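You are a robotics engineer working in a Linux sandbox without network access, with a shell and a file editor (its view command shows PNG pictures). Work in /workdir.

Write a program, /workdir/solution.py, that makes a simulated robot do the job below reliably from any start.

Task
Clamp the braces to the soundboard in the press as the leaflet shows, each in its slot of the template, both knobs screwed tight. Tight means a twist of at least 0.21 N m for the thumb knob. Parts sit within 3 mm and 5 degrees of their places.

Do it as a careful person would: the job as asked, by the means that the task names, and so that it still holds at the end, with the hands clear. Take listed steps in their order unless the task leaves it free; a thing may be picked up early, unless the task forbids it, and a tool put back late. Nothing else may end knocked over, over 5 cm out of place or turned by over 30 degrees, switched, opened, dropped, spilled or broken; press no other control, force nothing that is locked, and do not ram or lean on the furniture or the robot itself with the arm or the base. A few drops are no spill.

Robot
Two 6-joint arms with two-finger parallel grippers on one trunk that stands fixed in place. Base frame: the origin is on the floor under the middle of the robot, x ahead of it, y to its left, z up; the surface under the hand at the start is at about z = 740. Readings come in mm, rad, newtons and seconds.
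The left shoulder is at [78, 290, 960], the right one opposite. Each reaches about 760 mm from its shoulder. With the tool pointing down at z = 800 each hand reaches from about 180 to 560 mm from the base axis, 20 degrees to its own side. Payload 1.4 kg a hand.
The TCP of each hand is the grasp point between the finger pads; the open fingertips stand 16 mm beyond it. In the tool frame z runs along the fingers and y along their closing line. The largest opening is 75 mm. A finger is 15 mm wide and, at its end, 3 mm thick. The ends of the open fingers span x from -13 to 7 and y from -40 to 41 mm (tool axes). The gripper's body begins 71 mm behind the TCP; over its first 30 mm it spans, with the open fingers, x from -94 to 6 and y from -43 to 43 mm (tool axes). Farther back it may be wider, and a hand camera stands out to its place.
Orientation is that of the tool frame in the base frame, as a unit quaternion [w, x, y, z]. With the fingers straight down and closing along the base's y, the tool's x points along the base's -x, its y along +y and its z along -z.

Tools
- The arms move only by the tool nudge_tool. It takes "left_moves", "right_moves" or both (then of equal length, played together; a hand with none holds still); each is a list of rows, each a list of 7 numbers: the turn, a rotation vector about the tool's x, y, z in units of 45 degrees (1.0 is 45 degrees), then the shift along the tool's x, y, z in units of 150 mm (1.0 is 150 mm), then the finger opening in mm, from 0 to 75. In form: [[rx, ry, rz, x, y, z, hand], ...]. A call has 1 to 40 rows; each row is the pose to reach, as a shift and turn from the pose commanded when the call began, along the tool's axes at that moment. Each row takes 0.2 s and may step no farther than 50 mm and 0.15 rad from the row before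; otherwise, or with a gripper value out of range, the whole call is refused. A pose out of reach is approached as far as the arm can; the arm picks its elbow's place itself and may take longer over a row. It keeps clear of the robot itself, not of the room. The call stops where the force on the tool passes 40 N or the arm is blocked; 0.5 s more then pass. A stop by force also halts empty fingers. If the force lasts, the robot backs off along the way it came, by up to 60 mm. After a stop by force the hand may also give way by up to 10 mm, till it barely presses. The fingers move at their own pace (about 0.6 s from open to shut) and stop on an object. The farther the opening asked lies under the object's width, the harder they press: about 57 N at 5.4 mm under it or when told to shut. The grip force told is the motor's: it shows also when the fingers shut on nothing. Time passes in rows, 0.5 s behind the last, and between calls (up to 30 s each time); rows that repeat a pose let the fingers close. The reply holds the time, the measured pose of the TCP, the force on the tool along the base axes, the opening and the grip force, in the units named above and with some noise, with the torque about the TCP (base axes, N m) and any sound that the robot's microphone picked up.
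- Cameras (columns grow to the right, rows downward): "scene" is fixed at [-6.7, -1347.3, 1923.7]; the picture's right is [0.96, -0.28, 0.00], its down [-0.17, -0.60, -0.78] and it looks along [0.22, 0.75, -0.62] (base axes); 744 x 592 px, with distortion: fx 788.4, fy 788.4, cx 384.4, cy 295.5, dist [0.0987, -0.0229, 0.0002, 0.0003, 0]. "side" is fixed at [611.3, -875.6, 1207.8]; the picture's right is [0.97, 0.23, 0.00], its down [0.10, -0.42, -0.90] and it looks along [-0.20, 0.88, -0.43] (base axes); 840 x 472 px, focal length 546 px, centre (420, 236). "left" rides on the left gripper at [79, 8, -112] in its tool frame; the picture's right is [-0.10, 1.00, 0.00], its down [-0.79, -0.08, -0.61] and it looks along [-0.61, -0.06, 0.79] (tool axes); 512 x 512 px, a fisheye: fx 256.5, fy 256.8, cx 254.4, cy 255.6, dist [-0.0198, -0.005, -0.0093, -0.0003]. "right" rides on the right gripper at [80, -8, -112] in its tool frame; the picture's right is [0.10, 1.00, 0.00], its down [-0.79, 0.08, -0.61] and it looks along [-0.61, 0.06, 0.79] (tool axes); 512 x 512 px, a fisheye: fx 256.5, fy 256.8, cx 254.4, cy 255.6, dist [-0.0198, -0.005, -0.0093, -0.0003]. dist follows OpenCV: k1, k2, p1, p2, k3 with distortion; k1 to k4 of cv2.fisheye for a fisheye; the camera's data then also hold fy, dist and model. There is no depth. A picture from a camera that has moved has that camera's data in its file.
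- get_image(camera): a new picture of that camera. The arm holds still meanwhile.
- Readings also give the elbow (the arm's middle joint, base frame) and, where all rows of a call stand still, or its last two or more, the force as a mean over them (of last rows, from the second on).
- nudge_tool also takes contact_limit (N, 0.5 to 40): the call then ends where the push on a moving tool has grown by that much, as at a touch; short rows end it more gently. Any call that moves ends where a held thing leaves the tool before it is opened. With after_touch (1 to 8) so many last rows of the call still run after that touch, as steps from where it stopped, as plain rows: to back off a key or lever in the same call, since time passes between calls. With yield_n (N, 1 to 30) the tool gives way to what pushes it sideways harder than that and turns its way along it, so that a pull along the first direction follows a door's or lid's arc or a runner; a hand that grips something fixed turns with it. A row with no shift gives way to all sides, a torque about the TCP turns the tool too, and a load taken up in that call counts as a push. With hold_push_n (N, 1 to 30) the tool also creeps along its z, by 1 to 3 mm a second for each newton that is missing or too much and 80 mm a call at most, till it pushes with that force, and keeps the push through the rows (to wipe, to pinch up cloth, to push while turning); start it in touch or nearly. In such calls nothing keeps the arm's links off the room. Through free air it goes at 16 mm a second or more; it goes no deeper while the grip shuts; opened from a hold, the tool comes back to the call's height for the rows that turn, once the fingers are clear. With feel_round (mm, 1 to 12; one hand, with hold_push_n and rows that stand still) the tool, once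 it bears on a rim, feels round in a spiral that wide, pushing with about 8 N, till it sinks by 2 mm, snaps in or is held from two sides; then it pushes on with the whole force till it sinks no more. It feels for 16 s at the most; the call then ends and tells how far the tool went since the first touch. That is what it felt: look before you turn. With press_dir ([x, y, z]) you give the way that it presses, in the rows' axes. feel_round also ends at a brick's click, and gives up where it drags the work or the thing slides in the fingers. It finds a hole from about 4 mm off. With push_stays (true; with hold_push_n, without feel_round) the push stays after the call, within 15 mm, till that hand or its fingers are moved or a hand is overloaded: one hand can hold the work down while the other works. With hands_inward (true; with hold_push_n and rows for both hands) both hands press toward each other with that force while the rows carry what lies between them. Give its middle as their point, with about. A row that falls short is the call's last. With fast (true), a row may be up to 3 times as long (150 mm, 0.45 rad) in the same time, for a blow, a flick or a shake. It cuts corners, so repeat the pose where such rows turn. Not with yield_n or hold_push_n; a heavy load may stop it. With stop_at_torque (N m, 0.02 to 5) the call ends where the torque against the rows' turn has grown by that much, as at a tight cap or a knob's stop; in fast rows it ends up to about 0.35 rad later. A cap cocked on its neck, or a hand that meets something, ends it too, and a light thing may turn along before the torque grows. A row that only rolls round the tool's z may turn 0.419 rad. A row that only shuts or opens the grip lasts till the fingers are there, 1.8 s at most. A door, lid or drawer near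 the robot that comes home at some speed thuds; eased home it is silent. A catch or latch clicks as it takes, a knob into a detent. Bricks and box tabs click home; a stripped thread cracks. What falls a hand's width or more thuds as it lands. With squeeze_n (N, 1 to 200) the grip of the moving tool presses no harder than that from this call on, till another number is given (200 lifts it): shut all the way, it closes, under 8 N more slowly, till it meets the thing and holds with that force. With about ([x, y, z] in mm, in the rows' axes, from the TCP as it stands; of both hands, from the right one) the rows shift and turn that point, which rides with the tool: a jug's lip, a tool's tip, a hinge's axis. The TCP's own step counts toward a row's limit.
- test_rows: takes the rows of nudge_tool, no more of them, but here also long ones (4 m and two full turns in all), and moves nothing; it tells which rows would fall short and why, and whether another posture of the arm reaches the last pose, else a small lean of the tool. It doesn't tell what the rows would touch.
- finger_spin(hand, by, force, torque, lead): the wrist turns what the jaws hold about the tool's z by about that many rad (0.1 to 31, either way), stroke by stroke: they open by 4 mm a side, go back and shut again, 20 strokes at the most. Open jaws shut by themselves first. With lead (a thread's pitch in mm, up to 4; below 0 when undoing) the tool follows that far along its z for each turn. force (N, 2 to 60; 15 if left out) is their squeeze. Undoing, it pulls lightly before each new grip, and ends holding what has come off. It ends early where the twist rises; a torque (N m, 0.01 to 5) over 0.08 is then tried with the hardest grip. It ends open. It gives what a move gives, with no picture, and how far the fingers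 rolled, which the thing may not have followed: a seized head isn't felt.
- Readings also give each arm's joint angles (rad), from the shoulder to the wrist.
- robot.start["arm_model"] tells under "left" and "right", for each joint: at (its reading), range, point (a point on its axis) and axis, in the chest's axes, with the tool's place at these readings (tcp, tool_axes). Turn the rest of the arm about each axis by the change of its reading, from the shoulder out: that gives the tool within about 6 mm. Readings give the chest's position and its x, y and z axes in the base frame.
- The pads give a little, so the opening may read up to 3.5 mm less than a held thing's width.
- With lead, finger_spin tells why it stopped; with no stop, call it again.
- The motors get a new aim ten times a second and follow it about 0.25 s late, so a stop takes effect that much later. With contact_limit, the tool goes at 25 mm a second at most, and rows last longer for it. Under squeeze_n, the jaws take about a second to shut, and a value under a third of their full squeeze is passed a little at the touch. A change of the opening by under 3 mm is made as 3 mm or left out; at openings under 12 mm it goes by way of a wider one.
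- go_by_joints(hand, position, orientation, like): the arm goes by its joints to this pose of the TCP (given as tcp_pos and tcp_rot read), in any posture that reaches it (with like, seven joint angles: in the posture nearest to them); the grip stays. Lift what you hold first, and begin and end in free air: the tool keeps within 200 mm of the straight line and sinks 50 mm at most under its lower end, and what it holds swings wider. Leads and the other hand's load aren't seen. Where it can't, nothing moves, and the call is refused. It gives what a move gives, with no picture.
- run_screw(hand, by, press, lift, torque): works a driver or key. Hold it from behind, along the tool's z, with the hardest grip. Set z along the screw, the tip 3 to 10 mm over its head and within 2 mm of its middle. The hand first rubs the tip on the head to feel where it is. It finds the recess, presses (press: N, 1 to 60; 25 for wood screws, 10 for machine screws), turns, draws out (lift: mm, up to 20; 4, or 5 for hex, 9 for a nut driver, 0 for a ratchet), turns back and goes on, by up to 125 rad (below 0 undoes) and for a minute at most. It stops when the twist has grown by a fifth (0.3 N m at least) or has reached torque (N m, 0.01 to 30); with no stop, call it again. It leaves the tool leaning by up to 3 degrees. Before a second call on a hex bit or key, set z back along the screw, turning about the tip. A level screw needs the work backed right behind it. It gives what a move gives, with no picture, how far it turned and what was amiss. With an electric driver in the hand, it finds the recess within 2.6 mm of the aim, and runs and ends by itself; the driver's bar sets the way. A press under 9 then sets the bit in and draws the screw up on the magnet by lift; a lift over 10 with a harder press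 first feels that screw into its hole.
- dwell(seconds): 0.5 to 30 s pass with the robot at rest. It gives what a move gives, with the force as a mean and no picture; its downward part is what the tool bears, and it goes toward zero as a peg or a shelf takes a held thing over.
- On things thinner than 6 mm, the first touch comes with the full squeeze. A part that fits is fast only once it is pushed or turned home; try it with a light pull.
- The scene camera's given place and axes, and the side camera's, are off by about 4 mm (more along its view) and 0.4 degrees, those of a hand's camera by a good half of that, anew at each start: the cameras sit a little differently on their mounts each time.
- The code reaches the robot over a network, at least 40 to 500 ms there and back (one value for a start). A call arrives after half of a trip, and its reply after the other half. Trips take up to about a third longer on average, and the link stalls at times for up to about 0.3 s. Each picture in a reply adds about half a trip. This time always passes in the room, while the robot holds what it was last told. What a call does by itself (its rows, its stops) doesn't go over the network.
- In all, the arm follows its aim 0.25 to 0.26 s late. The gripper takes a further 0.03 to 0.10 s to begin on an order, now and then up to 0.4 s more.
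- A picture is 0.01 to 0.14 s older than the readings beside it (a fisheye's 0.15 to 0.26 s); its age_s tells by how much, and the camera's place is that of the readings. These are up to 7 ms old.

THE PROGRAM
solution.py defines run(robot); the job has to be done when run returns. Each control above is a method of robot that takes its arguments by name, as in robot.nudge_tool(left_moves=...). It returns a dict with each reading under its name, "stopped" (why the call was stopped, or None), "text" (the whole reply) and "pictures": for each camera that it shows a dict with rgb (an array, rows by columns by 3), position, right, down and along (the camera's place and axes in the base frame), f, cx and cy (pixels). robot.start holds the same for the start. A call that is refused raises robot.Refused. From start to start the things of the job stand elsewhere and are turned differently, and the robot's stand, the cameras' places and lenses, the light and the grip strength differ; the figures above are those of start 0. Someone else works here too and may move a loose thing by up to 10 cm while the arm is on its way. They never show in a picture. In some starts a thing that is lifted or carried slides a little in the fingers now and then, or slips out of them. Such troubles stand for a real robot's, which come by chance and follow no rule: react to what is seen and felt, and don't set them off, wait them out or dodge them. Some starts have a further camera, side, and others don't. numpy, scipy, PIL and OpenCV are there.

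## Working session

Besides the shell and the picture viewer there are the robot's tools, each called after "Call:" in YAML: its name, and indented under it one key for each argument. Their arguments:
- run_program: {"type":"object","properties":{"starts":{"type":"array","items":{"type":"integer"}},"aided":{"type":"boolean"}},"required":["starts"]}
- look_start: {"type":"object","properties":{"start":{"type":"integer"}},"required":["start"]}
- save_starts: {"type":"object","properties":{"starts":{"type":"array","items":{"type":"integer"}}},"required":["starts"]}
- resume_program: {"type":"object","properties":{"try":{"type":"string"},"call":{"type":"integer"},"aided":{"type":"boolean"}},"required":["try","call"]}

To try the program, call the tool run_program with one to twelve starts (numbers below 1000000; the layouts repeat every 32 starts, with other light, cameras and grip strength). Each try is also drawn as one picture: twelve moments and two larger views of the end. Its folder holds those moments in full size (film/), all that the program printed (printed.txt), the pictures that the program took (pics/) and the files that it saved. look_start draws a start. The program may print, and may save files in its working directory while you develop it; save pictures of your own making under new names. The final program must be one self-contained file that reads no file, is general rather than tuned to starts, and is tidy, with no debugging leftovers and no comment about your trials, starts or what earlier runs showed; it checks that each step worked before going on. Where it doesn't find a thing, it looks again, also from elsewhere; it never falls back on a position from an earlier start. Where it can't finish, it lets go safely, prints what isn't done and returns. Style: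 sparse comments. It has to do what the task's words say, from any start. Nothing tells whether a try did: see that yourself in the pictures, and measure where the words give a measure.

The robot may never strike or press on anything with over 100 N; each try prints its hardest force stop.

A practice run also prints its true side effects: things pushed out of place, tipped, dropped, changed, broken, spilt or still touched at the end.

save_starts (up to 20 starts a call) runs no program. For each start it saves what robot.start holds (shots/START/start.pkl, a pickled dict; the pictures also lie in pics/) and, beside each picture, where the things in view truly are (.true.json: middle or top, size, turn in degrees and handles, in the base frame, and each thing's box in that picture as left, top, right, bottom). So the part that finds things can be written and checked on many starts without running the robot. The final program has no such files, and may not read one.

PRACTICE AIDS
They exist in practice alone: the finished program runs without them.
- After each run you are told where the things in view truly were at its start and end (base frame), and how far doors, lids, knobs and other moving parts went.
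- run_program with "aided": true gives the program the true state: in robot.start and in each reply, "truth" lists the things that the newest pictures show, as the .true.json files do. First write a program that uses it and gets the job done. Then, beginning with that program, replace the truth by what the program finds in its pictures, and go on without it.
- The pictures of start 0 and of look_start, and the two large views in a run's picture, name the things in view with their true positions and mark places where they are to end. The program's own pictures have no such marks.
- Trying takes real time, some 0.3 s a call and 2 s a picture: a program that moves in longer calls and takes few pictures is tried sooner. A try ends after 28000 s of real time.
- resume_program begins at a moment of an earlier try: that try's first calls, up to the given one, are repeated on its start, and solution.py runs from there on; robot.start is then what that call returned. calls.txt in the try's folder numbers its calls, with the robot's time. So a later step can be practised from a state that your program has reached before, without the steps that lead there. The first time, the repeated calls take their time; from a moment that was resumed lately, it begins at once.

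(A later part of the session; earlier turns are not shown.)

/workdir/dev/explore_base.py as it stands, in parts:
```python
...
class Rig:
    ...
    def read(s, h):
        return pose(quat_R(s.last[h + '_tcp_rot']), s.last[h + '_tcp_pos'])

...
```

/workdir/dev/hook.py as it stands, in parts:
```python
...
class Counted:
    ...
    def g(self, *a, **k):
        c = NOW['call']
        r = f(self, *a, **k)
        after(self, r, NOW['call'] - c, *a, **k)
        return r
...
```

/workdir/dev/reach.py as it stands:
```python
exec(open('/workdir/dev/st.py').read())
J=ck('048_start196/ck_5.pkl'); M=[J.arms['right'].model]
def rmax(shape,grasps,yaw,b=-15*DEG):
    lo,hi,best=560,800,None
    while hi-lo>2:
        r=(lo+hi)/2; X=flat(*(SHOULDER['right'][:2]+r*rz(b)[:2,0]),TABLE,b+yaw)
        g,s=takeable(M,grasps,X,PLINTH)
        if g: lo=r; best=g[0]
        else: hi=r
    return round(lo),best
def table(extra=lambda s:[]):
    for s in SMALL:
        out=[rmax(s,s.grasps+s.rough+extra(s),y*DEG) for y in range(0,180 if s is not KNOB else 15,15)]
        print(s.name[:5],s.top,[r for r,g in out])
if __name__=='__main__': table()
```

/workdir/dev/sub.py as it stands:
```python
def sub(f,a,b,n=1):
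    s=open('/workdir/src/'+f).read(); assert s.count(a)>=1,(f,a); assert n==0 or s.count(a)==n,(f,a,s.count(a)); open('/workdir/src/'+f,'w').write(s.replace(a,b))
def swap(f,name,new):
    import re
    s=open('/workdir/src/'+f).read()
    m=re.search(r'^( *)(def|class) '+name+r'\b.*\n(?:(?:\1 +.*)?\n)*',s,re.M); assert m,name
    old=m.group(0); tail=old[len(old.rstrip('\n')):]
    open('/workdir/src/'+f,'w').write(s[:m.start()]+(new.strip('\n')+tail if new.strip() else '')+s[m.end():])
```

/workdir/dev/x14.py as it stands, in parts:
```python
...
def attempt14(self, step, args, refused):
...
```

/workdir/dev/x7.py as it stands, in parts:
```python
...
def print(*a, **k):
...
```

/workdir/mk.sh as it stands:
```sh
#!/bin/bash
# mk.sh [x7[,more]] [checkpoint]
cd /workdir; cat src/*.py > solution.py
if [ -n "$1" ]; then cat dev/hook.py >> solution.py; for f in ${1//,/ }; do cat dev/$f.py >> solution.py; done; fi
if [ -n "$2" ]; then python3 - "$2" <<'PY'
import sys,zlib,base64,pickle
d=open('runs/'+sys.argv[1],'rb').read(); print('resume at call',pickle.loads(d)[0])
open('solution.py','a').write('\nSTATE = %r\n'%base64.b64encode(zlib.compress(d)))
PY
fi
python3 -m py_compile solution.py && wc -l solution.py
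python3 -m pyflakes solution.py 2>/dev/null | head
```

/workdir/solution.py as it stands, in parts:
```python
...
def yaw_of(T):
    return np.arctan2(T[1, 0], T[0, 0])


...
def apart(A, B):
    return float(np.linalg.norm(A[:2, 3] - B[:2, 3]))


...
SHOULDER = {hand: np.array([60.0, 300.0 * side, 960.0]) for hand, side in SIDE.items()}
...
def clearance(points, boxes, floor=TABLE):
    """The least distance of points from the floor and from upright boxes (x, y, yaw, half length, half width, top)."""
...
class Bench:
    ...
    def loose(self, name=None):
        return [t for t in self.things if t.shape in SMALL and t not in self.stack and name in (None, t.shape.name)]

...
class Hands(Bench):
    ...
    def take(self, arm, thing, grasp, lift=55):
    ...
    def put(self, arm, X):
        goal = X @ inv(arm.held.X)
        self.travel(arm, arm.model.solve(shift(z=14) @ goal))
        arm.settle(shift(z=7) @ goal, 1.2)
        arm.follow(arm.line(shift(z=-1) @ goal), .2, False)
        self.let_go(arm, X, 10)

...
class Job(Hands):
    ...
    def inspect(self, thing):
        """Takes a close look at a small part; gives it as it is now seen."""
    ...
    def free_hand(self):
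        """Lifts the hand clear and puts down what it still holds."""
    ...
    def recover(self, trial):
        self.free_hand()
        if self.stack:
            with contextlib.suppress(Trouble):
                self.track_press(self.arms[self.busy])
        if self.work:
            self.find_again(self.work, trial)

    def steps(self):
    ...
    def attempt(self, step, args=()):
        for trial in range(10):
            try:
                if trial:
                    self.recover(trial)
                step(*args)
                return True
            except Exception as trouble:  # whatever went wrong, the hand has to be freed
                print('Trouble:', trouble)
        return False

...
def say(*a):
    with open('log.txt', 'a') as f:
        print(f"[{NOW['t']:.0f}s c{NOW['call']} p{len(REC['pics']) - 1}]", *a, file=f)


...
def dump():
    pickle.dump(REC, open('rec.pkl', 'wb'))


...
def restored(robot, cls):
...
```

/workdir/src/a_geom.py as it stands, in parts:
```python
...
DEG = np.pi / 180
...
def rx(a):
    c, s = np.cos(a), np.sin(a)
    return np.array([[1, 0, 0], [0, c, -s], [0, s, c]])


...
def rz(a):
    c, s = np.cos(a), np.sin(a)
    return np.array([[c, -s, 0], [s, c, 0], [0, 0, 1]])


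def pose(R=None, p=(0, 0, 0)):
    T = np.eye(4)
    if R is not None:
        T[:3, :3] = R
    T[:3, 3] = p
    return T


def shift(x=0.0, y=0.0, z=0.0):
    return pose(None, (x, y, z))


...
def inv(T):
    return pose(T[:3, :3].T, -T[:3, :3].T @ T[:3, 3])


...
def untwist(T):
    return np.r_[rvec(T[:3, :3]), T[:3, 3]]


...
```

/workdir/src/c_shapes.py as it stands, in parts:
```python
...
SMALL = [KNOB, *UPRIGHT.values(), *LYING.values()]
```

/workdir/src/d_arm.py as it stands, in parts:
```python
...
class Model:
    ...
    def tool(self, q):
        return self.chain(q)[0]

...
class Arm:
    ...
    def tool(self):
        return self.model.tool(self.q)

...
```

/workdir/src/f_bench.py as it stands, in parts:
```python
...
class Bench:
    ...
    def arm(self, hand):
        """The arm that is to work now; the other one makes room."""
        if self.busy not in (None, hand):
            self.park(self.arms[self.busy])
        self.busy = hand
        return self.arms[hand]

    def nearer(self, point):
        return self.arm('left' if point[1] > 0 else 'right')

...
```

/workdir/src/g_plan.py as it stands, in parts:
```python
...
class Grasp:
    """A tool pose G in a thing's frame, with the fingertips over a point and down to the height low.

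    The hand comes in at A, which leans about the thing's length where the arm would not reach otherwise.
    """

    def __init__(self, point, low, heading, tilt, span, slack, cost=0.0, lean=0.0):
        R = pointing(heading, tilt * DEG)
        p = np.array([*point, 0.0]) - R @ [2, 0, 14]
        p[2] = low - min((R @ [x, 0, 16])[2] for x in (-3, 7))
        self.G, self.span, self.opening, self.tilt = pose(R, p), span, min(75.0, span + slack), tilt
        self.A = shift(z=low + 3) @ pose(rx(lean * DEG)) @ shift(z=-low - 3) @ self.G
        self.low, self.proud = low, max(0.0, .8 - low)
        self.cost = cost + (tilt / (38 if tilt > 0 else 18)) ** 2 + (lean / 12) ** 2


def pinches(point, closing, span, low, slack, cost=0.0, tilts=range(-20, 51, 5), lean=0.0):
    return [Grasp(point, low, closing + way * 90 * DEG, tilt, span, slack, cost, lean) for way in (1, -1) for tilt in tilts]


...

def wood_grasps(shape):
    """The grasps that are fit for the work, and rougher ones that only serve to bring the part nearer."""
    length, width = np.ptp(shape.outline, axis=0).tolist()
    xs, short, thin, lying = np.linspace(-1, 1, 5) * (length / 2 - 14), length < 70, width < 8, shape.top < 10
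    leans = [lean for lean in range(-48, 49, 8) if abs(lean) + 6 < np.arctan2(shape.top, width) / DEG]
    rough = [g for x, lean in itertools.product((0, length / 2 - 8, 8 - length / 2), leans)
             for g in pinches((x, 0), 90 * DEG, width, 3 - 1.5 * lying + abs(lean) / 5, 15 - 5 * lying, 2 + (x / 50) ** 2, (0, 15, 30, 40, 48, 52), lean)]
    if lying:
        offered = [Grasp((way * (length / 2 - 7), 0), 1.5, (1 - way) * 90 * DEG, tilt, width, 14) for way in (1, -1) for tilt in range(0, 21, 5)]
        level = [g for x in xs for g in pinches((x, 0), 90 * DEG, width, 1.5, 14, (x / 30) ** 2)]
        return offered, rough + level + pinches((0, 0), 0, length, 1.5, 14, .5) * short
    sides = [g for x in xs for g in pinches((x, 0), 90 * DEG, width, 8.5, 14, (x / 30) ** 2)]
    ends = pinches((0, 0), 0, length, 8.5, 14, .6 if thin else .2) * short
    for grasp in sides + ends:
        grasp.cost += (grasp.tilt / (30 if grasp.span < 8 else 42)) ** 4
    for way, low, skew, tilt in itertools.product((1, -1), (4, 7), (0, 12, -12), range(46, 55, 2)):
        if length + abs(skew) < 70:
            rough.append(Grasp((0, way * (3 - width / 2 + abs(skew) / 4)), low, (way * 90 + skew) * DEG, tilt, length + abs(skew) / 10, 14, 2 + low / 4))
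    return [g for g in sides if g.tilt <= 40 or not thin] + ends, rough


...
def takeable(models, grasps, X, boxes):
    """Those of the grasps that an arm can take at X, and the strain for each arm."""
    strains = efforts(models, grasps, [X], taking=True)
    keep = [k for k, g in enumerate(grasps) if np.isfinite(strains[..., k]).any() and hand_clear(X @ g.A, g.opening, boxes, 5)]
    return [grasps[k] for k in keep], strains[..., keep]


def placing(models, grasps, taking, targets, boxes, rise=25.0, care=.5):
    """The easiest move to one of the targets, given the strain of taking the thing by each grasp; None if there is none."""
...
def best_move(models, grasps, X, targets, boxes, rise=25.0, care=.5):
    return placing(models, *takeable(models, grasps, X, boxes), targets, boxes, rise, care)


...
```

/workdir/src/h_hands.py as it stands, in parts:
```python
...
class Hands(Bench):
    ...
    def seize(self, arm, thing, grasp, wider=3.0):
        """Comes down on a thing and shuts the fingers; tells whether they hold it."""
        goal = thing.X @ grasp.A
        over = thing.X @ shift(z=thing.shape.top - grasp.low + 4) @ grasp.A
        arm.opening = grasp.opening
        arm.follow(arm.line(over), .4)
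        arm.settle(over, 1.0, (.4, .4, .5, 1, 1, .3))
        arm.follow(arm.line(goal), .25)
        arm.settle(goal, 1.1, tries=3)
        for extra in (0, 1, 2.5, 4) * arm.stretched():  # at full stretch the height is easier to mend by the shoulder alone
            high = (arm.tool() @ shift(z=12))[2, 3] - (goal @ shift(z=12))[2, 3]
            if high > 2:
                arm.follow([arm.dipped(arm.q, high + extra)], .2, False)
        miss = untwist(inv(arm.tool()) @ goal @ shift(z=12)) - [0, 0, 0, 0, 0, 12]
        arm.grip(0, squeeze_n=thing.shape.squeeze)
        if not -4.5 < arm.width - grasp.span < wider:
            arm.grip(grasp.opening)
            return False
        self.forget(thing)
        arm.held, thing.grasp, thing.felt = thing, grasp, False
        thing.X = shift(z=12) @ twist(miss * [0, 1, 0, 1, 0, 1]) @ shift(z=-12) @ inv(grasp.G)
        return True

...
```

```bash
cd /workdir && cat > /tmp/e.py <<'E'
exec(open('dev/sub.py').read())
sub('g_plan.py','''    The hand comes in at A, which leans about the thing's length where the arm would not reach otherwise.
    """

    def __init__(self, point, low, heading, tilt, span, slack, cost=0.0, lean=0.0):''','''    Where the arm would not reach otherwise, the hand comes in leaning or skew, at A, and the thing follows as the fingers shut.
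    """

    def __init__(self, point, low, heading, tilt, span, slack, cost=0.0, lean=0.0, skew=0.0):''')
sub('g_plan.py','''        self.A = shift(z=low + 3) @ pose(rx(lean * DEG)) @ shift(z=-low - 3) @ self.G
        self.low, self.proud = low, max(0.0, .8 - low)
        self.cost = cost + (tilt / (38 if tilt > 0 else 18)) ** 2 + (lean / 12) ** 2


def pinches(point, closing, span, low, slack, cost=0.0, tilts=range(-20, 51, 5), lean=0.0):
    return [Grasp(point, low, closing + way * 90 * DEG, tilt, span, slack, cost, lean) for way in (1, -1) for tilt in tilts]
''','''        pivot = shift(*point, low)
        self.A = pivot @ pose(rz(skew * DEG) @ rx(lean * DEG)) @ inv(pivot) @ self.G
        self.low, self.proud, self.sink = low, max(0.0, .8 - low), min(3.0, abs(lean) / 8)
        self.cost = cost + (tilt / (38 if tilt > 0 else 18)) ** 2 + (lean / 12) ** 2 + (skew / 18) ** 2


def pinches(point, closing, span, low, slack, cost=0.0, tilts=range(-20, 51, 5), lean=0.0, skew=0.0):
    return [Grasp(point, low, closing + way * 90 * DEG, tilt, span, slack, cost, lean, skew) for way in (1, -1) for tilt in tilts]
''')
swap('g_plan.py','wood_grasps','''def far_grasps(length, width, height):
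    """Rough grasps that only serve to bring a wooden part nearer."""
    grasps, tilts = [], (0, 15, 30, 40, 48, 52)
    for x, lean in itertools.product((0, length / 2 - 8, 8 - length / 2), range(-40, 41, 8)):
        s, c = np.sin(abs(lean) * DEG), np.cos(lean * DEG)
        low = max(height / 6, 1 + (width / 2 + 10) * s)
        if (height - low) * c - width / 2 * s > 2.4:  # the upper finger gets past the top
            grasps += pinches((x, 0), 90 * DEG, width, low, 14, 2 + (x / 50) ** 2, tilts, lean)
    for skew in (20, -20, 35, -35) + (48, -48, 58, -58) * (length > 60):
        grasps += pinches((0, 0), 90 * DEG, width, height / 6, 14 + abs(skew), 2, tilts[2:], 0, skew)
    for way, low, skew, tilt in itertools.product((1, -1), (4, 7), (0, 12, -12), range(46, 55, 2)):
        if length + abs(skew) < 70 and low < height / 2:
            grasps.append(Grasp((0, way * (3 - width / 2 + abs(skew) / 4)), low, (way * 90 + skew) * DEG, tilt, length + abs(skew) / 10, 14, 2 + low / 4))
    return grasps


def wood_grasps(shape):
    """The grasps that are fit for the work, and those that will do for moving the part."""
    length, width = np.ptp(shape.outline, axis=0).tolist()
    xs, short, thin, lying = np.linspace(-1, 1, 5) * (length / 2 - 14), length < 70, width < 8, shape.top < 10
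    low, rough = 1.5 if lying else 8.5, far_grasps(length, width, shape.top)
    sides = [g for x in xs for g in pinches((x, 0), 90 * DEG, width, low, 14, (x / 30) ** 2)]
    ends = pinches((0, 0), 0, length, low, 14, .2 if length < 50 else .6) * short
    if lying:
        offered = [Grasp((way * (length / 2 - 7), 0), low, (1 - way) * 90 * DEG, tilt, width, 14) for way in (1, -1) for tilt in range(0, 21, 5)]
        return offered, sides + ends + rough
    for grasp in sides + ends:
        grasp.cost += (grasp.tilt / (30 if grasp.span < 8 else 42)) ** 4
    return [g for g in sides if g.tilt <= 40 or not thin] + ends, rough
''')
sub('h_hands.py','''        goal = thing.X @ grasp.A
        over =''','''        goal = shift(z=-grasp.sink) @ thing.X @ grasp.A
        over =''')
sub('h_hands.py',"miss = untwist(inv(arm.tool()) @ goal @ shift(z=12))","miss = untwist(inv(arm.tool()) @ thing.X @ grasp.A @ shift(z=12))")
E
python3 /tmp/e.py; python3 dev/reach.py; cat > /tmp/c.py <<'E'
exec(open('/workdir/dev/st.py').read())
for s in SMALL[1:]: print(s.name,s.top,len(s.rough),sorted({(round(g.sink*8),round(g.low,1)) for g in s.rough}))
E
python3 /tmp/c.py; cat dev/x14.py
```

```text
knob 17 [712]
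cross 16 [742, 759, 764, 753, 727, 699, 680, 697, 725, 753, 764, 759]
fan b 16 [731, 751, 764, 762, 742, 718, 712, 716, 742, 762, 764, 753]
tail  16 [718, 731, 732, 721, 704, 714, 718, 714, 704, 721, 732, 731]
cross 9 [742, 742, 727, 704, 704, 699, 680, 697, 704, 704, 725, 742]
fan b 7 [731, 725, 704, 704, 704, 699, 699, 697, 704, 704, 704, 723]
cross brace 16 388 [(0, 2.7), (8, np.float64(3.0)), (16, np.float64(5.0)), (24, np.float64(6.9)), (24, np.float64(8.7))]
fan brace 16 480 [(0, 2.7), (0, 4), (0, 7), (8, np.float64(2.9)), (16, np.float64(4.7)), (24, np.float64(6.5)), (24, np.float64(8.2)), (24, np.float64(9.7))]
tail block 16 344 [(0, 2.7), (0, 4), (0, 7), (8, np.float64(3.5)), (16, np.float64(6.0)), (24, np.float64(8.3))]
cross brace 9 322 [(0, 1.5), (8, np.float64(3.5))]
fan brace 7 280 [(0, 1.2), (0, 1.5)]


DROPS = {}
_travel14, _getattr14 = Bench.travel, Counted.__getattr__


def travel14(self, arm, q, pace=1.0):
    rng = NOW.setdefault('rng', np.random.default_rng(int(abs(arm.q[0]) * 1e7)))
    key = arm.held and (arm.held.shape.name, self.done)
    if key and NOW.setdefault('drops', {}).get(key, 0) < DROPS.get(key[0], 0) and apart(arm.model.tool(q), arm.tool()) > 60:
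        NOW['drops'][key] = NOW['drops'].get(key, 0) + 1
        NOW["drop"] = (rng.uniform(globals().get("UMIN", .05), 1), arm)
    return _travel14(self, arm, q, pace)


def getattr14(self, name):
    call = _getattr14(self, name)

    def dropping(**kw):
        u, arm = NOW.pop('drop')
        key = arm.hand + '_moves'
        rows = [list(r) for r in kw[key]]
        P = (np.array(rows)[:, 3:6] @ chain(arm.hand, arm.aim)[0][:3, :3].T)[:, :2]
        s = np.cumsum(np.linalg.norm(np.diff(P, axis=0, prepend=0), axis=1))
        k = int(np.searchsorted(s, u * s[-1]))
        rows = (rows + [list(rows[-1]) for _ in range(3)])[:k + 2]
        for r in rows[max(0, k - 1):]:
            r[6] = min(75.0, arm.width + 30)
        call(**{key: rows})
        r = call(**{key: [[0.0] * 7] * 3})
        r['stopped'] = f'test drop of the {arm.held.shape.name} at {u:.2f}, {(arm.model.tool(arm.q) @ arm.held.X)[:3, 3].round()}'
        return r
    return dropping if name == 'nudge_tool' and 'drop' in NOW else call


Bench.travel, Counted.__getattr__ = travel14, getattr14


def attempt14(self, step, args, refused):
    for trial in range(globals().get('TRIALS', 7)):
        try:
            if trial:
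                self.recover(trial)
            step(*args)
            return True
        except (Trouble, refused) as trouble:
            print('Trouble:', trouble)
    print('Trouble:', 'GAVE UP', args[0] if args and isinstance(args[0], str) else '')
    self.free_hand()
    self.work = None
    return step.__name__ in ('set_brace', 'start_knob')


Job.attempt = attempt14
```

```bash
cd /workdir && cat > /tmp/e.py <<'E'
exec(open('dev/sub.py').read())
sub('g_plan.py',"pinches((0, 0), 90 * DEG, width, height / 6, 14 + abs(skew), 2, tilts[2:], 0, skew)","pinches((0, 0), 90 * DEG, width, height / 2 - 2, 14 + abs(skew), 2, tilts[2:], 0, skew)")
s=open('dev/x14.py').read().replace("def attempt14(self, step, args, refused):","def attempt14(self, step, args=()):").replace("except (Trouble, refused) as trouble:","except Exception as trouble:")
open('dev/x14.py','w').write(s)
E
python3 /tmp/e.py; cat > dev/x15.py <<'E'


def kind(g):
    R = g.A[:3, :3] @ g.G[:3, :3].T
    return round(abs(np.arcsin(R[2, 1])) / DEG), round(abs(np.arctan2(R[1, 0], R[0, 0])) / DEG)


def run(robot):
    b, fresh = restored(robot, Job)
    rng = np.random.default_rng(int(abs(b.arms['left'].q[0]) * 1e7))
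    try:
        for k, (n, f, a) in enumerate(b.steps()):
            if k in (0, 1, 4):
                b.attempt(f, a)
        for trial in range(TRIES):
            name = 'cross brace' if trial % 4 < 3 else 'fan brace'
            try:
                cands = sorted(b.loose(name), key=lambda t: (t.shape.top > 10) * (trial % 2) * 500 - clearance(t.X[None, :3, 3] + [0, 0, 5], b.boxes([t]), 0) + rng.uniform(0, 30))
                thing = b.inspect(cands[0])
                boxes = b.boxes([thing])
                gs = [g for g in thing.shape.rough if g.tilt >= 30 and (kind(g)[0] >= 24 or kind(g)[1] >= 35)]
                gs, strains = takeable([b.arms['right'].model], gs, thing.X, boxes)
                kinds = sorted({kind(g) for g in gs})
                spots = b.spots(thing)
                spots = [X for X in spots if X[0, 3] > 380 and X[1, 3] < -100 and clearance(X[None, :3, 3] + [0, 0, 5], boxes, 0) > 60]
                spots = [spots[i] for i in rng.permutation(len(spots))[:150]]
                move = None
                for kk in rng.permutation(len(kinds)):
                    sel = [i for i, g in enumerate(gs) if kind(g) == kinds[kk] and g.tilt >= (48 if kinds[kk][1] else 30)]
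                    move = sel and placing([b.arms['right'].model], [gs[i] for i in sel], strains[..., sel], spots, boxes)
                    if move:
                        break
                if not move:
                    move = best_move([b.arms['right'].model], thing.shape.grasps + thing.shape.rough, thing.X, spots, boxes)
                if not move:
                    say('TRY none')
                    continue
                arm, g = b.arm('right'), copy.copy(move.grasp)
                err = rng.normal(0, 1, 3) * [1, 1, 1.3]
                g.A = shift(*err) @ g.A
                tag = f'TRY {name[:3]}{thing.shape.top} kind {kind(g)} tilt {g.tilt} r {apart(thing.X, shift(*SHOULDER["right"])):.0f} err {err.round(1)}'
                b.work = thing
                try:
                    b.take(arm, thing, g)
                    w = arm.width
                    lay = thing.shape.top > 10 and trial % 4 == 0
                    b.put(arm, move.to @ pose(rx(rng.choice([-1, 1]) * 35 * DEG), (0, 0, 6)) if lay else move.to)
                    thing.X = move.to
                    after = b.inspect(thing)
                    D = inv(move.to) @ after.X
                    say(tag, f'OK width {w:.1f} then top {after.shape.top} lay {lay} off {D[:2, 3].round()} {(yaw_of(D) / DEG + 90) % 180 - 90:.0f}')
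                except Trouble as t:
                    b.recover(0)
                    say(tag, 'FAIL', str(t)[:40], [(x.shape.top, (inv(thing.origin) @ x.X)[:2, 3].round()) for x in b.loose(name) if apart(x.X, thing.X) < 60])
            except Exception:
                say(traceback.format_exc()[-600:])
                b.free_hand()
        b.attempt(b.withdraw)
    finally:
        dump()
E
./mk.sh x7,x15; echo "TRIES = 12" >> solution.py
```

```text
2342 solution.py
```

Call:
run_program:
  starts: [2,3,6,9,10,12,25,30]

```text
start 2: the program ran to its end; ended at 471 s after 281 calls; force stops 0; side effects: none; picture: runs/050_start2/film.png
truly, at the start (base frame, mm): spruce soundboard middle [343.0, 318.0, 765.0], turned 178.0 degrees; orange template middle [410.0, -219.0, 767.0], turned 180.0 degrees; cross brace middle [622.0, -290.0, 748.0], turned 20.0 degrees; cross brace middle [237.0, -64.0, 748.0], turned 93.0 degrees; tail block middle [284.0, -465.0, 748.0], turned 162.0 degrees; fan brace middle [498.0, -524.0, 748.0], turned -139.0 degrees; fan brace middle [422.0, -455.0, 748.0], turned -165.0 degrees; fan brace middle [483.0, -299.0, 748.0], turned -177.0 degrees; clear caul middle [319.0, 37.0, 757.0], turned -87.0 degrees; thumb knob middle [578.0, 394.0, 748.0], turned -170.0 degrees; thumb knob middle [471.0, 542.0, 748.0], turned 97.0 degrees; press base middle [485.0, 40.0, 774.0], turned -90.0 degrees; soundboard rest middle [328.0, 319.0, 752.0], turned -92.0 degrees; brace holder middle [404.0, -352.0, 743.0], turned -90.0 degrees; template rest middle [395.0, -218.0, 752.0], turned -90.0 degrees; leaflet middle [736.0, -19.0, 873.0], turned -99.0 degrees
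truly, at the end (base frame, mm): spruce soundboard middle [343.0, 318.0, 765.0], turned 178.0 degrees; orange template middle [410.0, -219.0, 767.0], turned 180.0 degrees; cross brace middle [393.0, -530.0, 744.0], turned -34.0 degrees; cross brace middle [237.0, -64.0, 748.0], turned 93.0 degrees; tail block middle [284.0, -465.0, 748.0], turned 162.0 degrees; fan brace middle [520.0, -442.0, 743.0], turned 159.0 degrees; fan brace middle [422.0, -455.0, 748.0], turned -165.0 degrees; fan brace middle [483.0, -299.0, 748.0], turned -177.0 degrees; clear caul middle [319.0, 37.0, 757.0], turned -87.0 degrees; thumb knob middle [578.0, 394.0, 748.0], turned -170.0 degrees; thumb knob middle [471.0, 542.0, 748.0], turned 97.0 degrees; soundboard rest middle [328.0, 319.0, 752.0], turned -92.0 degrees; brace holder middle [404.0, -352.0, 743.0], turned -90.0 degrees; template rest middle [395.0, -218.0, 752.0], turned -90.0 degrees

start 3: the program ran to its end; ended at 418 s after 243 calls; force stops 0; side effects: none; picture: runs/050_start3/film.png
truly, at the start (base frame, mm): spruce soundboard middle [548.0, 189.0, 765.0], turned -176.0 degrees; orange template middle [460.0, -369.0, 767.0], turned 180.0 degrees; cross brace middle [393.0, -644.0, 748.0], turned -123.0 degrees; cross brace middle [307.0, -350.0, 748.0], turned 102.0 degrees; tail block middle [275.0, -480.0, 748.0], turned -100.0 degrees; fan brace middle [679.0, -385.0, 748.0], turned 24.0 degrees; fan brace middle [520.0, -441.0, 748.0], turned -7.0 degrees; fan brace middle [605.0, -583.0, 748.0], turned -141.0 degrees; clear caul middle [352.0, -107.0, 757.0], turned -89.0 degrees; thumb knob middle [315.0, 230.0, 748.0], turned 57.0 degrees; thumb knob middle [352.0, 366.0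, 748.0], turned 32.0 degrees; template rest middle [445.0, -368.0, 752.0], turned -90.0 degrees; brace holder middle [454.0, -502.0, 743.0], turned -90.0 degrees; press base middle [535.0, -110.0, 774.0], turned -90.0 degrees; soundboard rest middle [533.0, 188.0, 752.0], turned -86.0 degrees
truly, at the end (base frame, mm): spruce soundboard middle [548.0, 189.0, 765.0], turned -176.0 degrees; orange template middle [460.0, -369.0, 767.0], turned 180.0 degrees; cross brace middle [462.0, -599.0, 744.0], turned -36.0 degrees; cross brace middle [307.0, -350.0, 748.0], turned 102.0 degrees; tail block middle [275.0, -480.0, 748.0], turned -100.0 degrees; fan brace middle [679.0, -385.0, 748.0], turned 24.0 degrees; fan brace middle [520.0, -441.0, 748.0], turned -7.0 degrees; fan brace middle [553.0, -589.0, 748.0], turned -120.0 degrees; clear caul middle [352.0, -107.0, 757.0], turned -89.0 degrees; thumb knob middle [315.0, 230.0, 748.0], turned 57.0 degrees; thumb knob middle [352.0, 366.0, 748.0], turned 32.0 degrees; brace holder middle [454.0, -502.0, 743.0], turned -90.0 degrees; template rest middle [445.0, -368.0, 752.0], turned -90.0 degrees

start 6: the program ran to its end; ended at 507 s after 287 calls; force stops 0; side effects: none; picture: runs/050_start6/film.png
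truly, at the start (base frame, mm): spruce soundboard middle [438.0, 359.0, 765.0], turned -176.0 degrees; orange template middle [458.0, -205.0, 767.0], turned -180.0 degrees; cross brace middle [273.0, -393.0, 748.0], turned -93.0 degrees; cross brace middle [493.0, -447.0, 748.0], turned -123.0 degrees; tail block middle [659.0, -368.0, 748.0], turned -90.0 degrees; fan brace middle [321.0, -272.0, 748.0], turned 43.0 degrees; fan brace middle [410.0, -444.0, 748.0], turned 131.0 degrees; fan brace middle [654.0, -187.0, 748.0], turned 86.0 degrees; clear caul middle [364.0, 50.0, 757.0], turned -89.0 degrees; thumb knob middle [380.0, 250.0, 748.0], turned 3.0 degrees; thumb knob middle [578.0, 403.0, 748.0], turned 66.0 degrees; template rest middle [443.0, -205.0, 752.0], turned -90.0 degrees; press base middle [535.0, 40.0, 774.0], turned -90.0 degrees; soundboard rest middle [423.0, 358.0, 752.0], turned -86.0 degrees; brace holder middle [454.0, -352.0, 743.0], turned -90.0 degrees
truly, at the end (base frame, mm): spruce soundboard middle [438.0, 359.0, 765.0], turned -176.0 degrees; orange template middle [458.0, -205.0, 767.0], turned -180.0 degrees; cross brace middle [397.0, -456.0, 744.0], turned -12.0 degrees; cross brace middle [493.0, -447.0, 748.0], turned -123.0 degrees; tail block middle [659.0, -368.0, 748.0], turned -90.0 degrees; fan brace middle [321.0, -272.0, 748.0], turned 43.0 degrees; fan brace middle [521.0, -539.0, 748.0], turned 152.0 degrees; fan brace middle [391.0, -535.0, 748.0], turned -40.0 degrees; clear caul middle [364.0, 50.0, 757.0], turned -89.0 degrees; thumb knob middle [380.0, 250.0, 748.0], turned 3.0 degrees; thumb knob middle [578.0, 403.0, 748.0], turned 66.0 degrees; soundboard rest middle [423.0, 358.0, 752.0], turned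 -86.0 degrees; brace holder middle [454.0, -352.0, 743.0], turned -90.0 degrees; template rest middle [443.0, -205.0, 752.0], turned -90.0 degrees

start 9: the program ran to its end; ended at 640 s after 346 calls; force stops 0; side effects: none; picture: runs/050_start9/film.png
truly, at the start (base frame, mm): spruce soundboard middle [478.0, 330.0, 765.0], turned 176.0 degrees; orange template middle [460.0, -219.0, 767.0], turned 180.0 degrees; cross brace middle [308.0, -213.0, 748.0], turned -40.0 degrees; cross brace middle [509.0, -295.0, 748.0], turned -167.0 degrees; tail block middle [418.0, -481.0, 748.0], turned -163.0 degrees; fan brace middle [623.0, -160.0, 748.0], turned -37.0 degrees; fan brace middle [645.0, -456.0, 748.0], turned 174.0 degrees; fan brace middle [662.0, -342.0, 748.0], turned -114.0 degrees; clear caul middle [343.0, 25.0, 757.0], turned -88.0 degrees; thumb knob middle [517.0, 487.0, 748.0], turned 131.0 degrees; thumb knob middle [293.0, 242.0, 748.0], turned 99.0 degrees; soundboard rest middle [463.0, 331.0, 752.0], turned -94.0 degrees; brace holder middle [454.0, -352.0, 743.0], turned -90.0 degrees; template rest middle [445.0, -218.0, 752.0], turned -90.0 degrees
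truly, at the end (base frame, mm): spruce soundboard middle [478.0, 330.0, 765.0], turned 176.0 degrees; orange template middle [460.0, -219.0, 767.0], turned 180.0 degrees; cross brace middle [308.0, -213.0, 748.0], turned -40.0 degrees; cross brace middle [397.0, -566.0, 748.0], turned 159.0 degrees; tail block middle [418.0, -481.0, 748.0], turned -163.0 degrees; fan brace middle [623.0, -160.0, 748.0], turned -37.0 degrees; fan brace middle [492.0, -532.0, 748.0], turned 180.0 degrees; fan brace middle [496.0, -437.0, 748.0], turned 172.0 degrees; clear caul middle [343.0, 25.0, 757.0], turned -88.0 degrees; thumb knob middle [517.0, 487.0, 748.0], turned 131.0 degrees; thumb knob middle [293.0, 242.0, 748.0], turned 99.0 degrees; brace holder middle [454.0, -352.0, 743.0], turned -90.0 degrees; soundboard rest middle [463.0, 331.0, 752.0], turned -94.0 degrees; template rest middle [445.0, -218.0, 752.0], turned -90.0 degrees

start 10: the program ran to its end; ended at 575 s after 302 calls; force stops 1, the hardest at 40 N; side effects: none; picture: runs/050_start10/film.png
truly, at the start (base frame, mm): spruce soundboard middle [362.0, 376.0, 765.0], turned -179.0 degrees; orange template middle [444.0, -159.0, 767.0], turned -179.0 degrees; cross brace middle [309.0, -428.0, 748.0], turned -77.0 degrees; cross brace middle [272.0, -201.0, 748.0], turned -97.0 degrees; tail block middle [632.0, -276.0, 748.0], turned 113.0 degrees; fan brace middle [398.0, -400.0, 748.0], turned -17.0 degrees; fan brace middle [534.0, -443.0, 748.0], turned -98.0 degrees; fan brace middle [591.0, -396.0, 748.0], turned 113.0 degrees; clear caul middle [311.0, 97.0, 757.0], turned -89.0 degrees; thumb knob middle [541.0, 569.0, 748.0], turned -124.0 degrees; thumb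 knob middle [442.0, 620.0, 748.0], turned -137.0 degrees; press base middle [485.0, 90.0, 774.0], turned -90.0 degrees; soundboard rest middle [347.0, 375.0, 752.0], turned -89.0 degrees; brace holder middle [404.0, -302.0, 743.0], turned -90.0 degrees; template rest middle [429.0, -159.0, 752.0], turned -89.0 degrees
truly, at the end (base frame, mm): spruce soundboard middle [362.0, 376.0, 765.0], turned -179.0 degrees; orange template middle [444.0, -159.0, 767.0], turned -179.0 degrees; cross brace middle [401.0, -468.0, 748.0], turned -20.0 degrees; cross brace middle [272.0, -201.0, 748.0], turned -97.0 degrees; tail block middle [632.0, -276.0, 748.0], turned 113.0 degrees; fan brace middle [398.0, -401.0, 748.0], turned -11.0 degrees; fan brace middle [497.0, -371.0, 748.0], turned 14.0 degrees; fan brace middle [591.0, -396.0, 748.0], turned 113.0 degrees; clear caul middle [311.0, 97.0, 757.0], turned -89.0 degrees; thumb knob middle [541.0, 569.0, 748.0], turned -124.0 degrees; thumb knob middle [442.0, 620.0, 748.0], turned -137.0 degrees; soundboard rest middle [347.0, 375.0, 752.0], turned -89.0 degrees; brace holder middle [404.0, -302.0, 743.0], turned -90.0 degrees; template rest middle [429.0, -159.0, 752.0], turned -89.0 degrees

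start 12: the program ran to its end; ended at 458 s after 271 calls; force stops 0; side effects: none; picture: runs/050_start12/film.png
truly, at the start (base frame, mm): spruce soundboard middle [395.0, 212.0, 765.0], turned 179.0 degrees; orange template middle [410.0, -319.0, 767.0], turned 180.0 degrees; cross brace middle [287.0, -243.0, 748.0], turned -5.0 degrees; cross brace middle [707.0, -438.0, 748.0], turned 103.0 degrees; tail block middle [509.0, -562.0, 748.0], turned -68.0 degrees; fan brace middle [416.0, -530.0, 748.0], turned 152.0 degrees; fan brace middle [261.0, -361.0, 748.0], turned -104.0 degrees; fan brace middle [561.0, -409.0, 748.0], turned -24.0 degrees; clear caul middle [314.0, -55.0, 757.0], turned -93.0 degrees; thumb knob middle [477.0, 412.0, 748.0], turned 31.0 degrees; thumb knob middle [543.0, 199.0, 748.0], turned 21.0 degrees; template rest middle [395.0, -318.0, 752.0], turned -90.0 degrees; brace holder middle [404.0, -452.0, 743.0], turned -90.0 degrees; soundboard rest middle [380.0, 212.0, 752.0], turned -91.0 degrees; press base middle [485.0, -60.0, 774.0], turned -90.0 degrees
truly, at the end (base frame, mm): spruce soundboard middle [395.0, 212.0, 765.0], turned 179.0 degrees; orange template middle [410.0, -319.0, 767.0], turned 180.0 degrees; cross brace middle [287.0, -243.0, 748.0], turned -5.0 degrees; cross brace middle [581.0, -523.0, 744.0], turned 163.0 degrees; tail block middle [509.0, -562.0, 748.0], turned -68.0 degrees; fan brace middle [422.0, -535.0, 748.0], turned 161.0 degrees; fan brace middle [261.0, -361.0, 748.0], turned -104.0 degrees; fan brace middle [561.0, -409.0, 748.0], turned -24.0 degrees; clear caul middle [314.0, -55.0, 757.0], turned -93.0 degrees; thumb knob middle [477.0, 412.0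, 748.0], turned 31.0 degrees; thumb knob middle [543.0, 199.0, 748.0], turned 21.0 degrees; brace holder middle [403.0, -452.0, 743.0], turned -90.0 degrees; template rest middle [395.0, -318.0, 752.0], turned -90.0 degrees; soundboard rest middle [380.0, 212.0, 752.0], turned -91.0 degrees

start 25: the program ran to its end; ended at 429 s after 266 calls; force stops 0; side effects: none; picture: runs/050_start25/film.png
truly, at the start (base frame, mm): spruce soundboard middle [401.0, 191.0, 765.0], turned 170.0 degrees; orange template middle [460.0, -369.0, 767.0], turned 180.0 degrees; cross brace middle [307.0, -328.0, 748.0], turned 149.0 degrees; cross brace middle [668.0, -577.0, 748.0], turned 80.0 degrees; tail block middle [474.0, -575.0, 748.0], turned 136.0 degrees; fan brace middle [425.0, -644.0, 748.0], turned 49.0 degrees; fan brace middle [637.0, -337.0, 748.0], turned 77.0 degrees; fan brace middle [388.0, -450.0, 748.0], turned 11.0 degrees; clear caul middle [374.0, -119.0, 757.0], turned -91.0 degrees; thumb knob middle [284.0, -118.0, 748.0], turned 97.0 degrees; thumb knob middle [574.0, 346.0, 748.0], turned -125.0 degrees; soundboard rest middle [386.0, 193.0, 752.0], turned -100.0 degrees; template rest middle [445.0, -368.0, 752.0], turned -90.0 degrees; press base middle [535.0, -110.0, 774.0], turned -90.0 degrees; brace holder middle [454.0, -502.0, 743.0], turned -90.0 degrees
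truly, at the end (base frame, mm): spruce soundboard middle [401.0, 191.0, 765.0], turned 170.0 degrees; orange template middle [460.0, -369.0, 767.0], turned 180.0 degrees; cross brace middle [307.0, -328.0, 748.0], turned 149.0 degrees; cross brace middle [577.0, -618.0, 744.0], turned 123.0 degrees; tail block middle [474.0, -575.0, 748.0], turned 136.0 degrees; fan brace middle [423.0, -644.0, 748.0], turned 57.0 degrees; fan brace middle [637.0, -337.0, 748.0], turned 77.0 degrees; fan brace middle [388.0, -450.0, 748.0], turned 11.0 degrees; clear caul middle [374.0, -119.0, 757.0], turned -91.0 degrees; thumb knob middle [284.0, -118.0, 748.0], turned 97.0 degrees; thumb knob middle [574.0, 346.0, 748.0], turned -125.0 degrees; brace holder middle [454.0, -502.0, 743.0], turned -90.0 degrees; template rest middle [445.0, -368.0, 752.0], turned -90.0 degrees; soundboard rest middle [386.0, 193.0, 752.0], turned -100.0 degrees

start 30: the program ran to its end; ended at 554 s after 283 calls; force stops 0; side effects: none; picture: runs/050_start30/film.png
truly, at the start (base frame, mm): spruce soundboard middle [414.0, 291.0, 765.0], turned 178.0 degrees; orange template middle [477.0, -272.0, 767.0], turned -177.0 degrees; cross brace middle [746.0, -471.0, 748.0], turned 154.0 degrees; cross brace middle [547.0, -535.0, 748.0], turned 30.0 degrees; tail block middle [287.0, -292.0, 748.0], turned -31.0 degrees; fan brace middle [442.0, -529.0, 748.0], turned 73.0 degrees; fan brace middle [297.0, -518.0, 748.0], turned 82.0 degrees; fan brace middle [686.0, -346.0, 748.0], turned 123.0 degrees; clear caul middle [335.0, -12.0, 757.0], turned -91.0 degrees; thumb knob middle [620.0, 190.0, 748.0], turned -5.0 degrees; thumb knob middle [463.0, 508.0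, 748.0], turned 45.0 degrees; brace holder middle [454.0, -402.0, 743.0], turned -90.0 degrees; press base middle [535.0, -10.0, 774.0], turned -90.0 degrees; soundboard rest middle [399.0, 292.0, 752.0], turned -92.0 degrees; template rest middle [462.0, -273.0, 752.0], turned -87.0 degrees
truly, at the end (base frame, mm): spruce soundboard middle [414.0, 291.0, 765.0], turned 178.0 degrees; orange template middle [477.0, -272.0, 767.0], turned -177.0 degrees; cross brace middle [601.0, -603.0, 744.0], turned 149.0 degrees; cross brace middle [547.0, -535.0, 748.0], turned 30.0 degrees; tail block middle [287.0, -292.0, 748.0], turned -31.0 degrees; fan brace middle [442.0, -529.0, 748.0], turned 73.0 degrees; fan brace middle [525.0, -465.0, 748.0], turned -180.0 degrees; fan brace middle [624.0, -463.0, 748.0], turned 180.0 degrees; clear caul middle [335.0, -12.0, 757.0], turned -91.0 degrees; thumb knob middle [620.0, 190.0, 748.0], turned -5.0 degrees; thumb knob middle [463.0, 508.0, 748.0], turned 45.0 degrees; brace holder middle [454.0, -402.0, 743.0], turned -90.0 degrees; soundboard rest middle [399.0, 292.0, 752.0], turned -92.0 degrees; template rest middle [462.0, -273.0, 752.0], turned -87.0 degrees
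```

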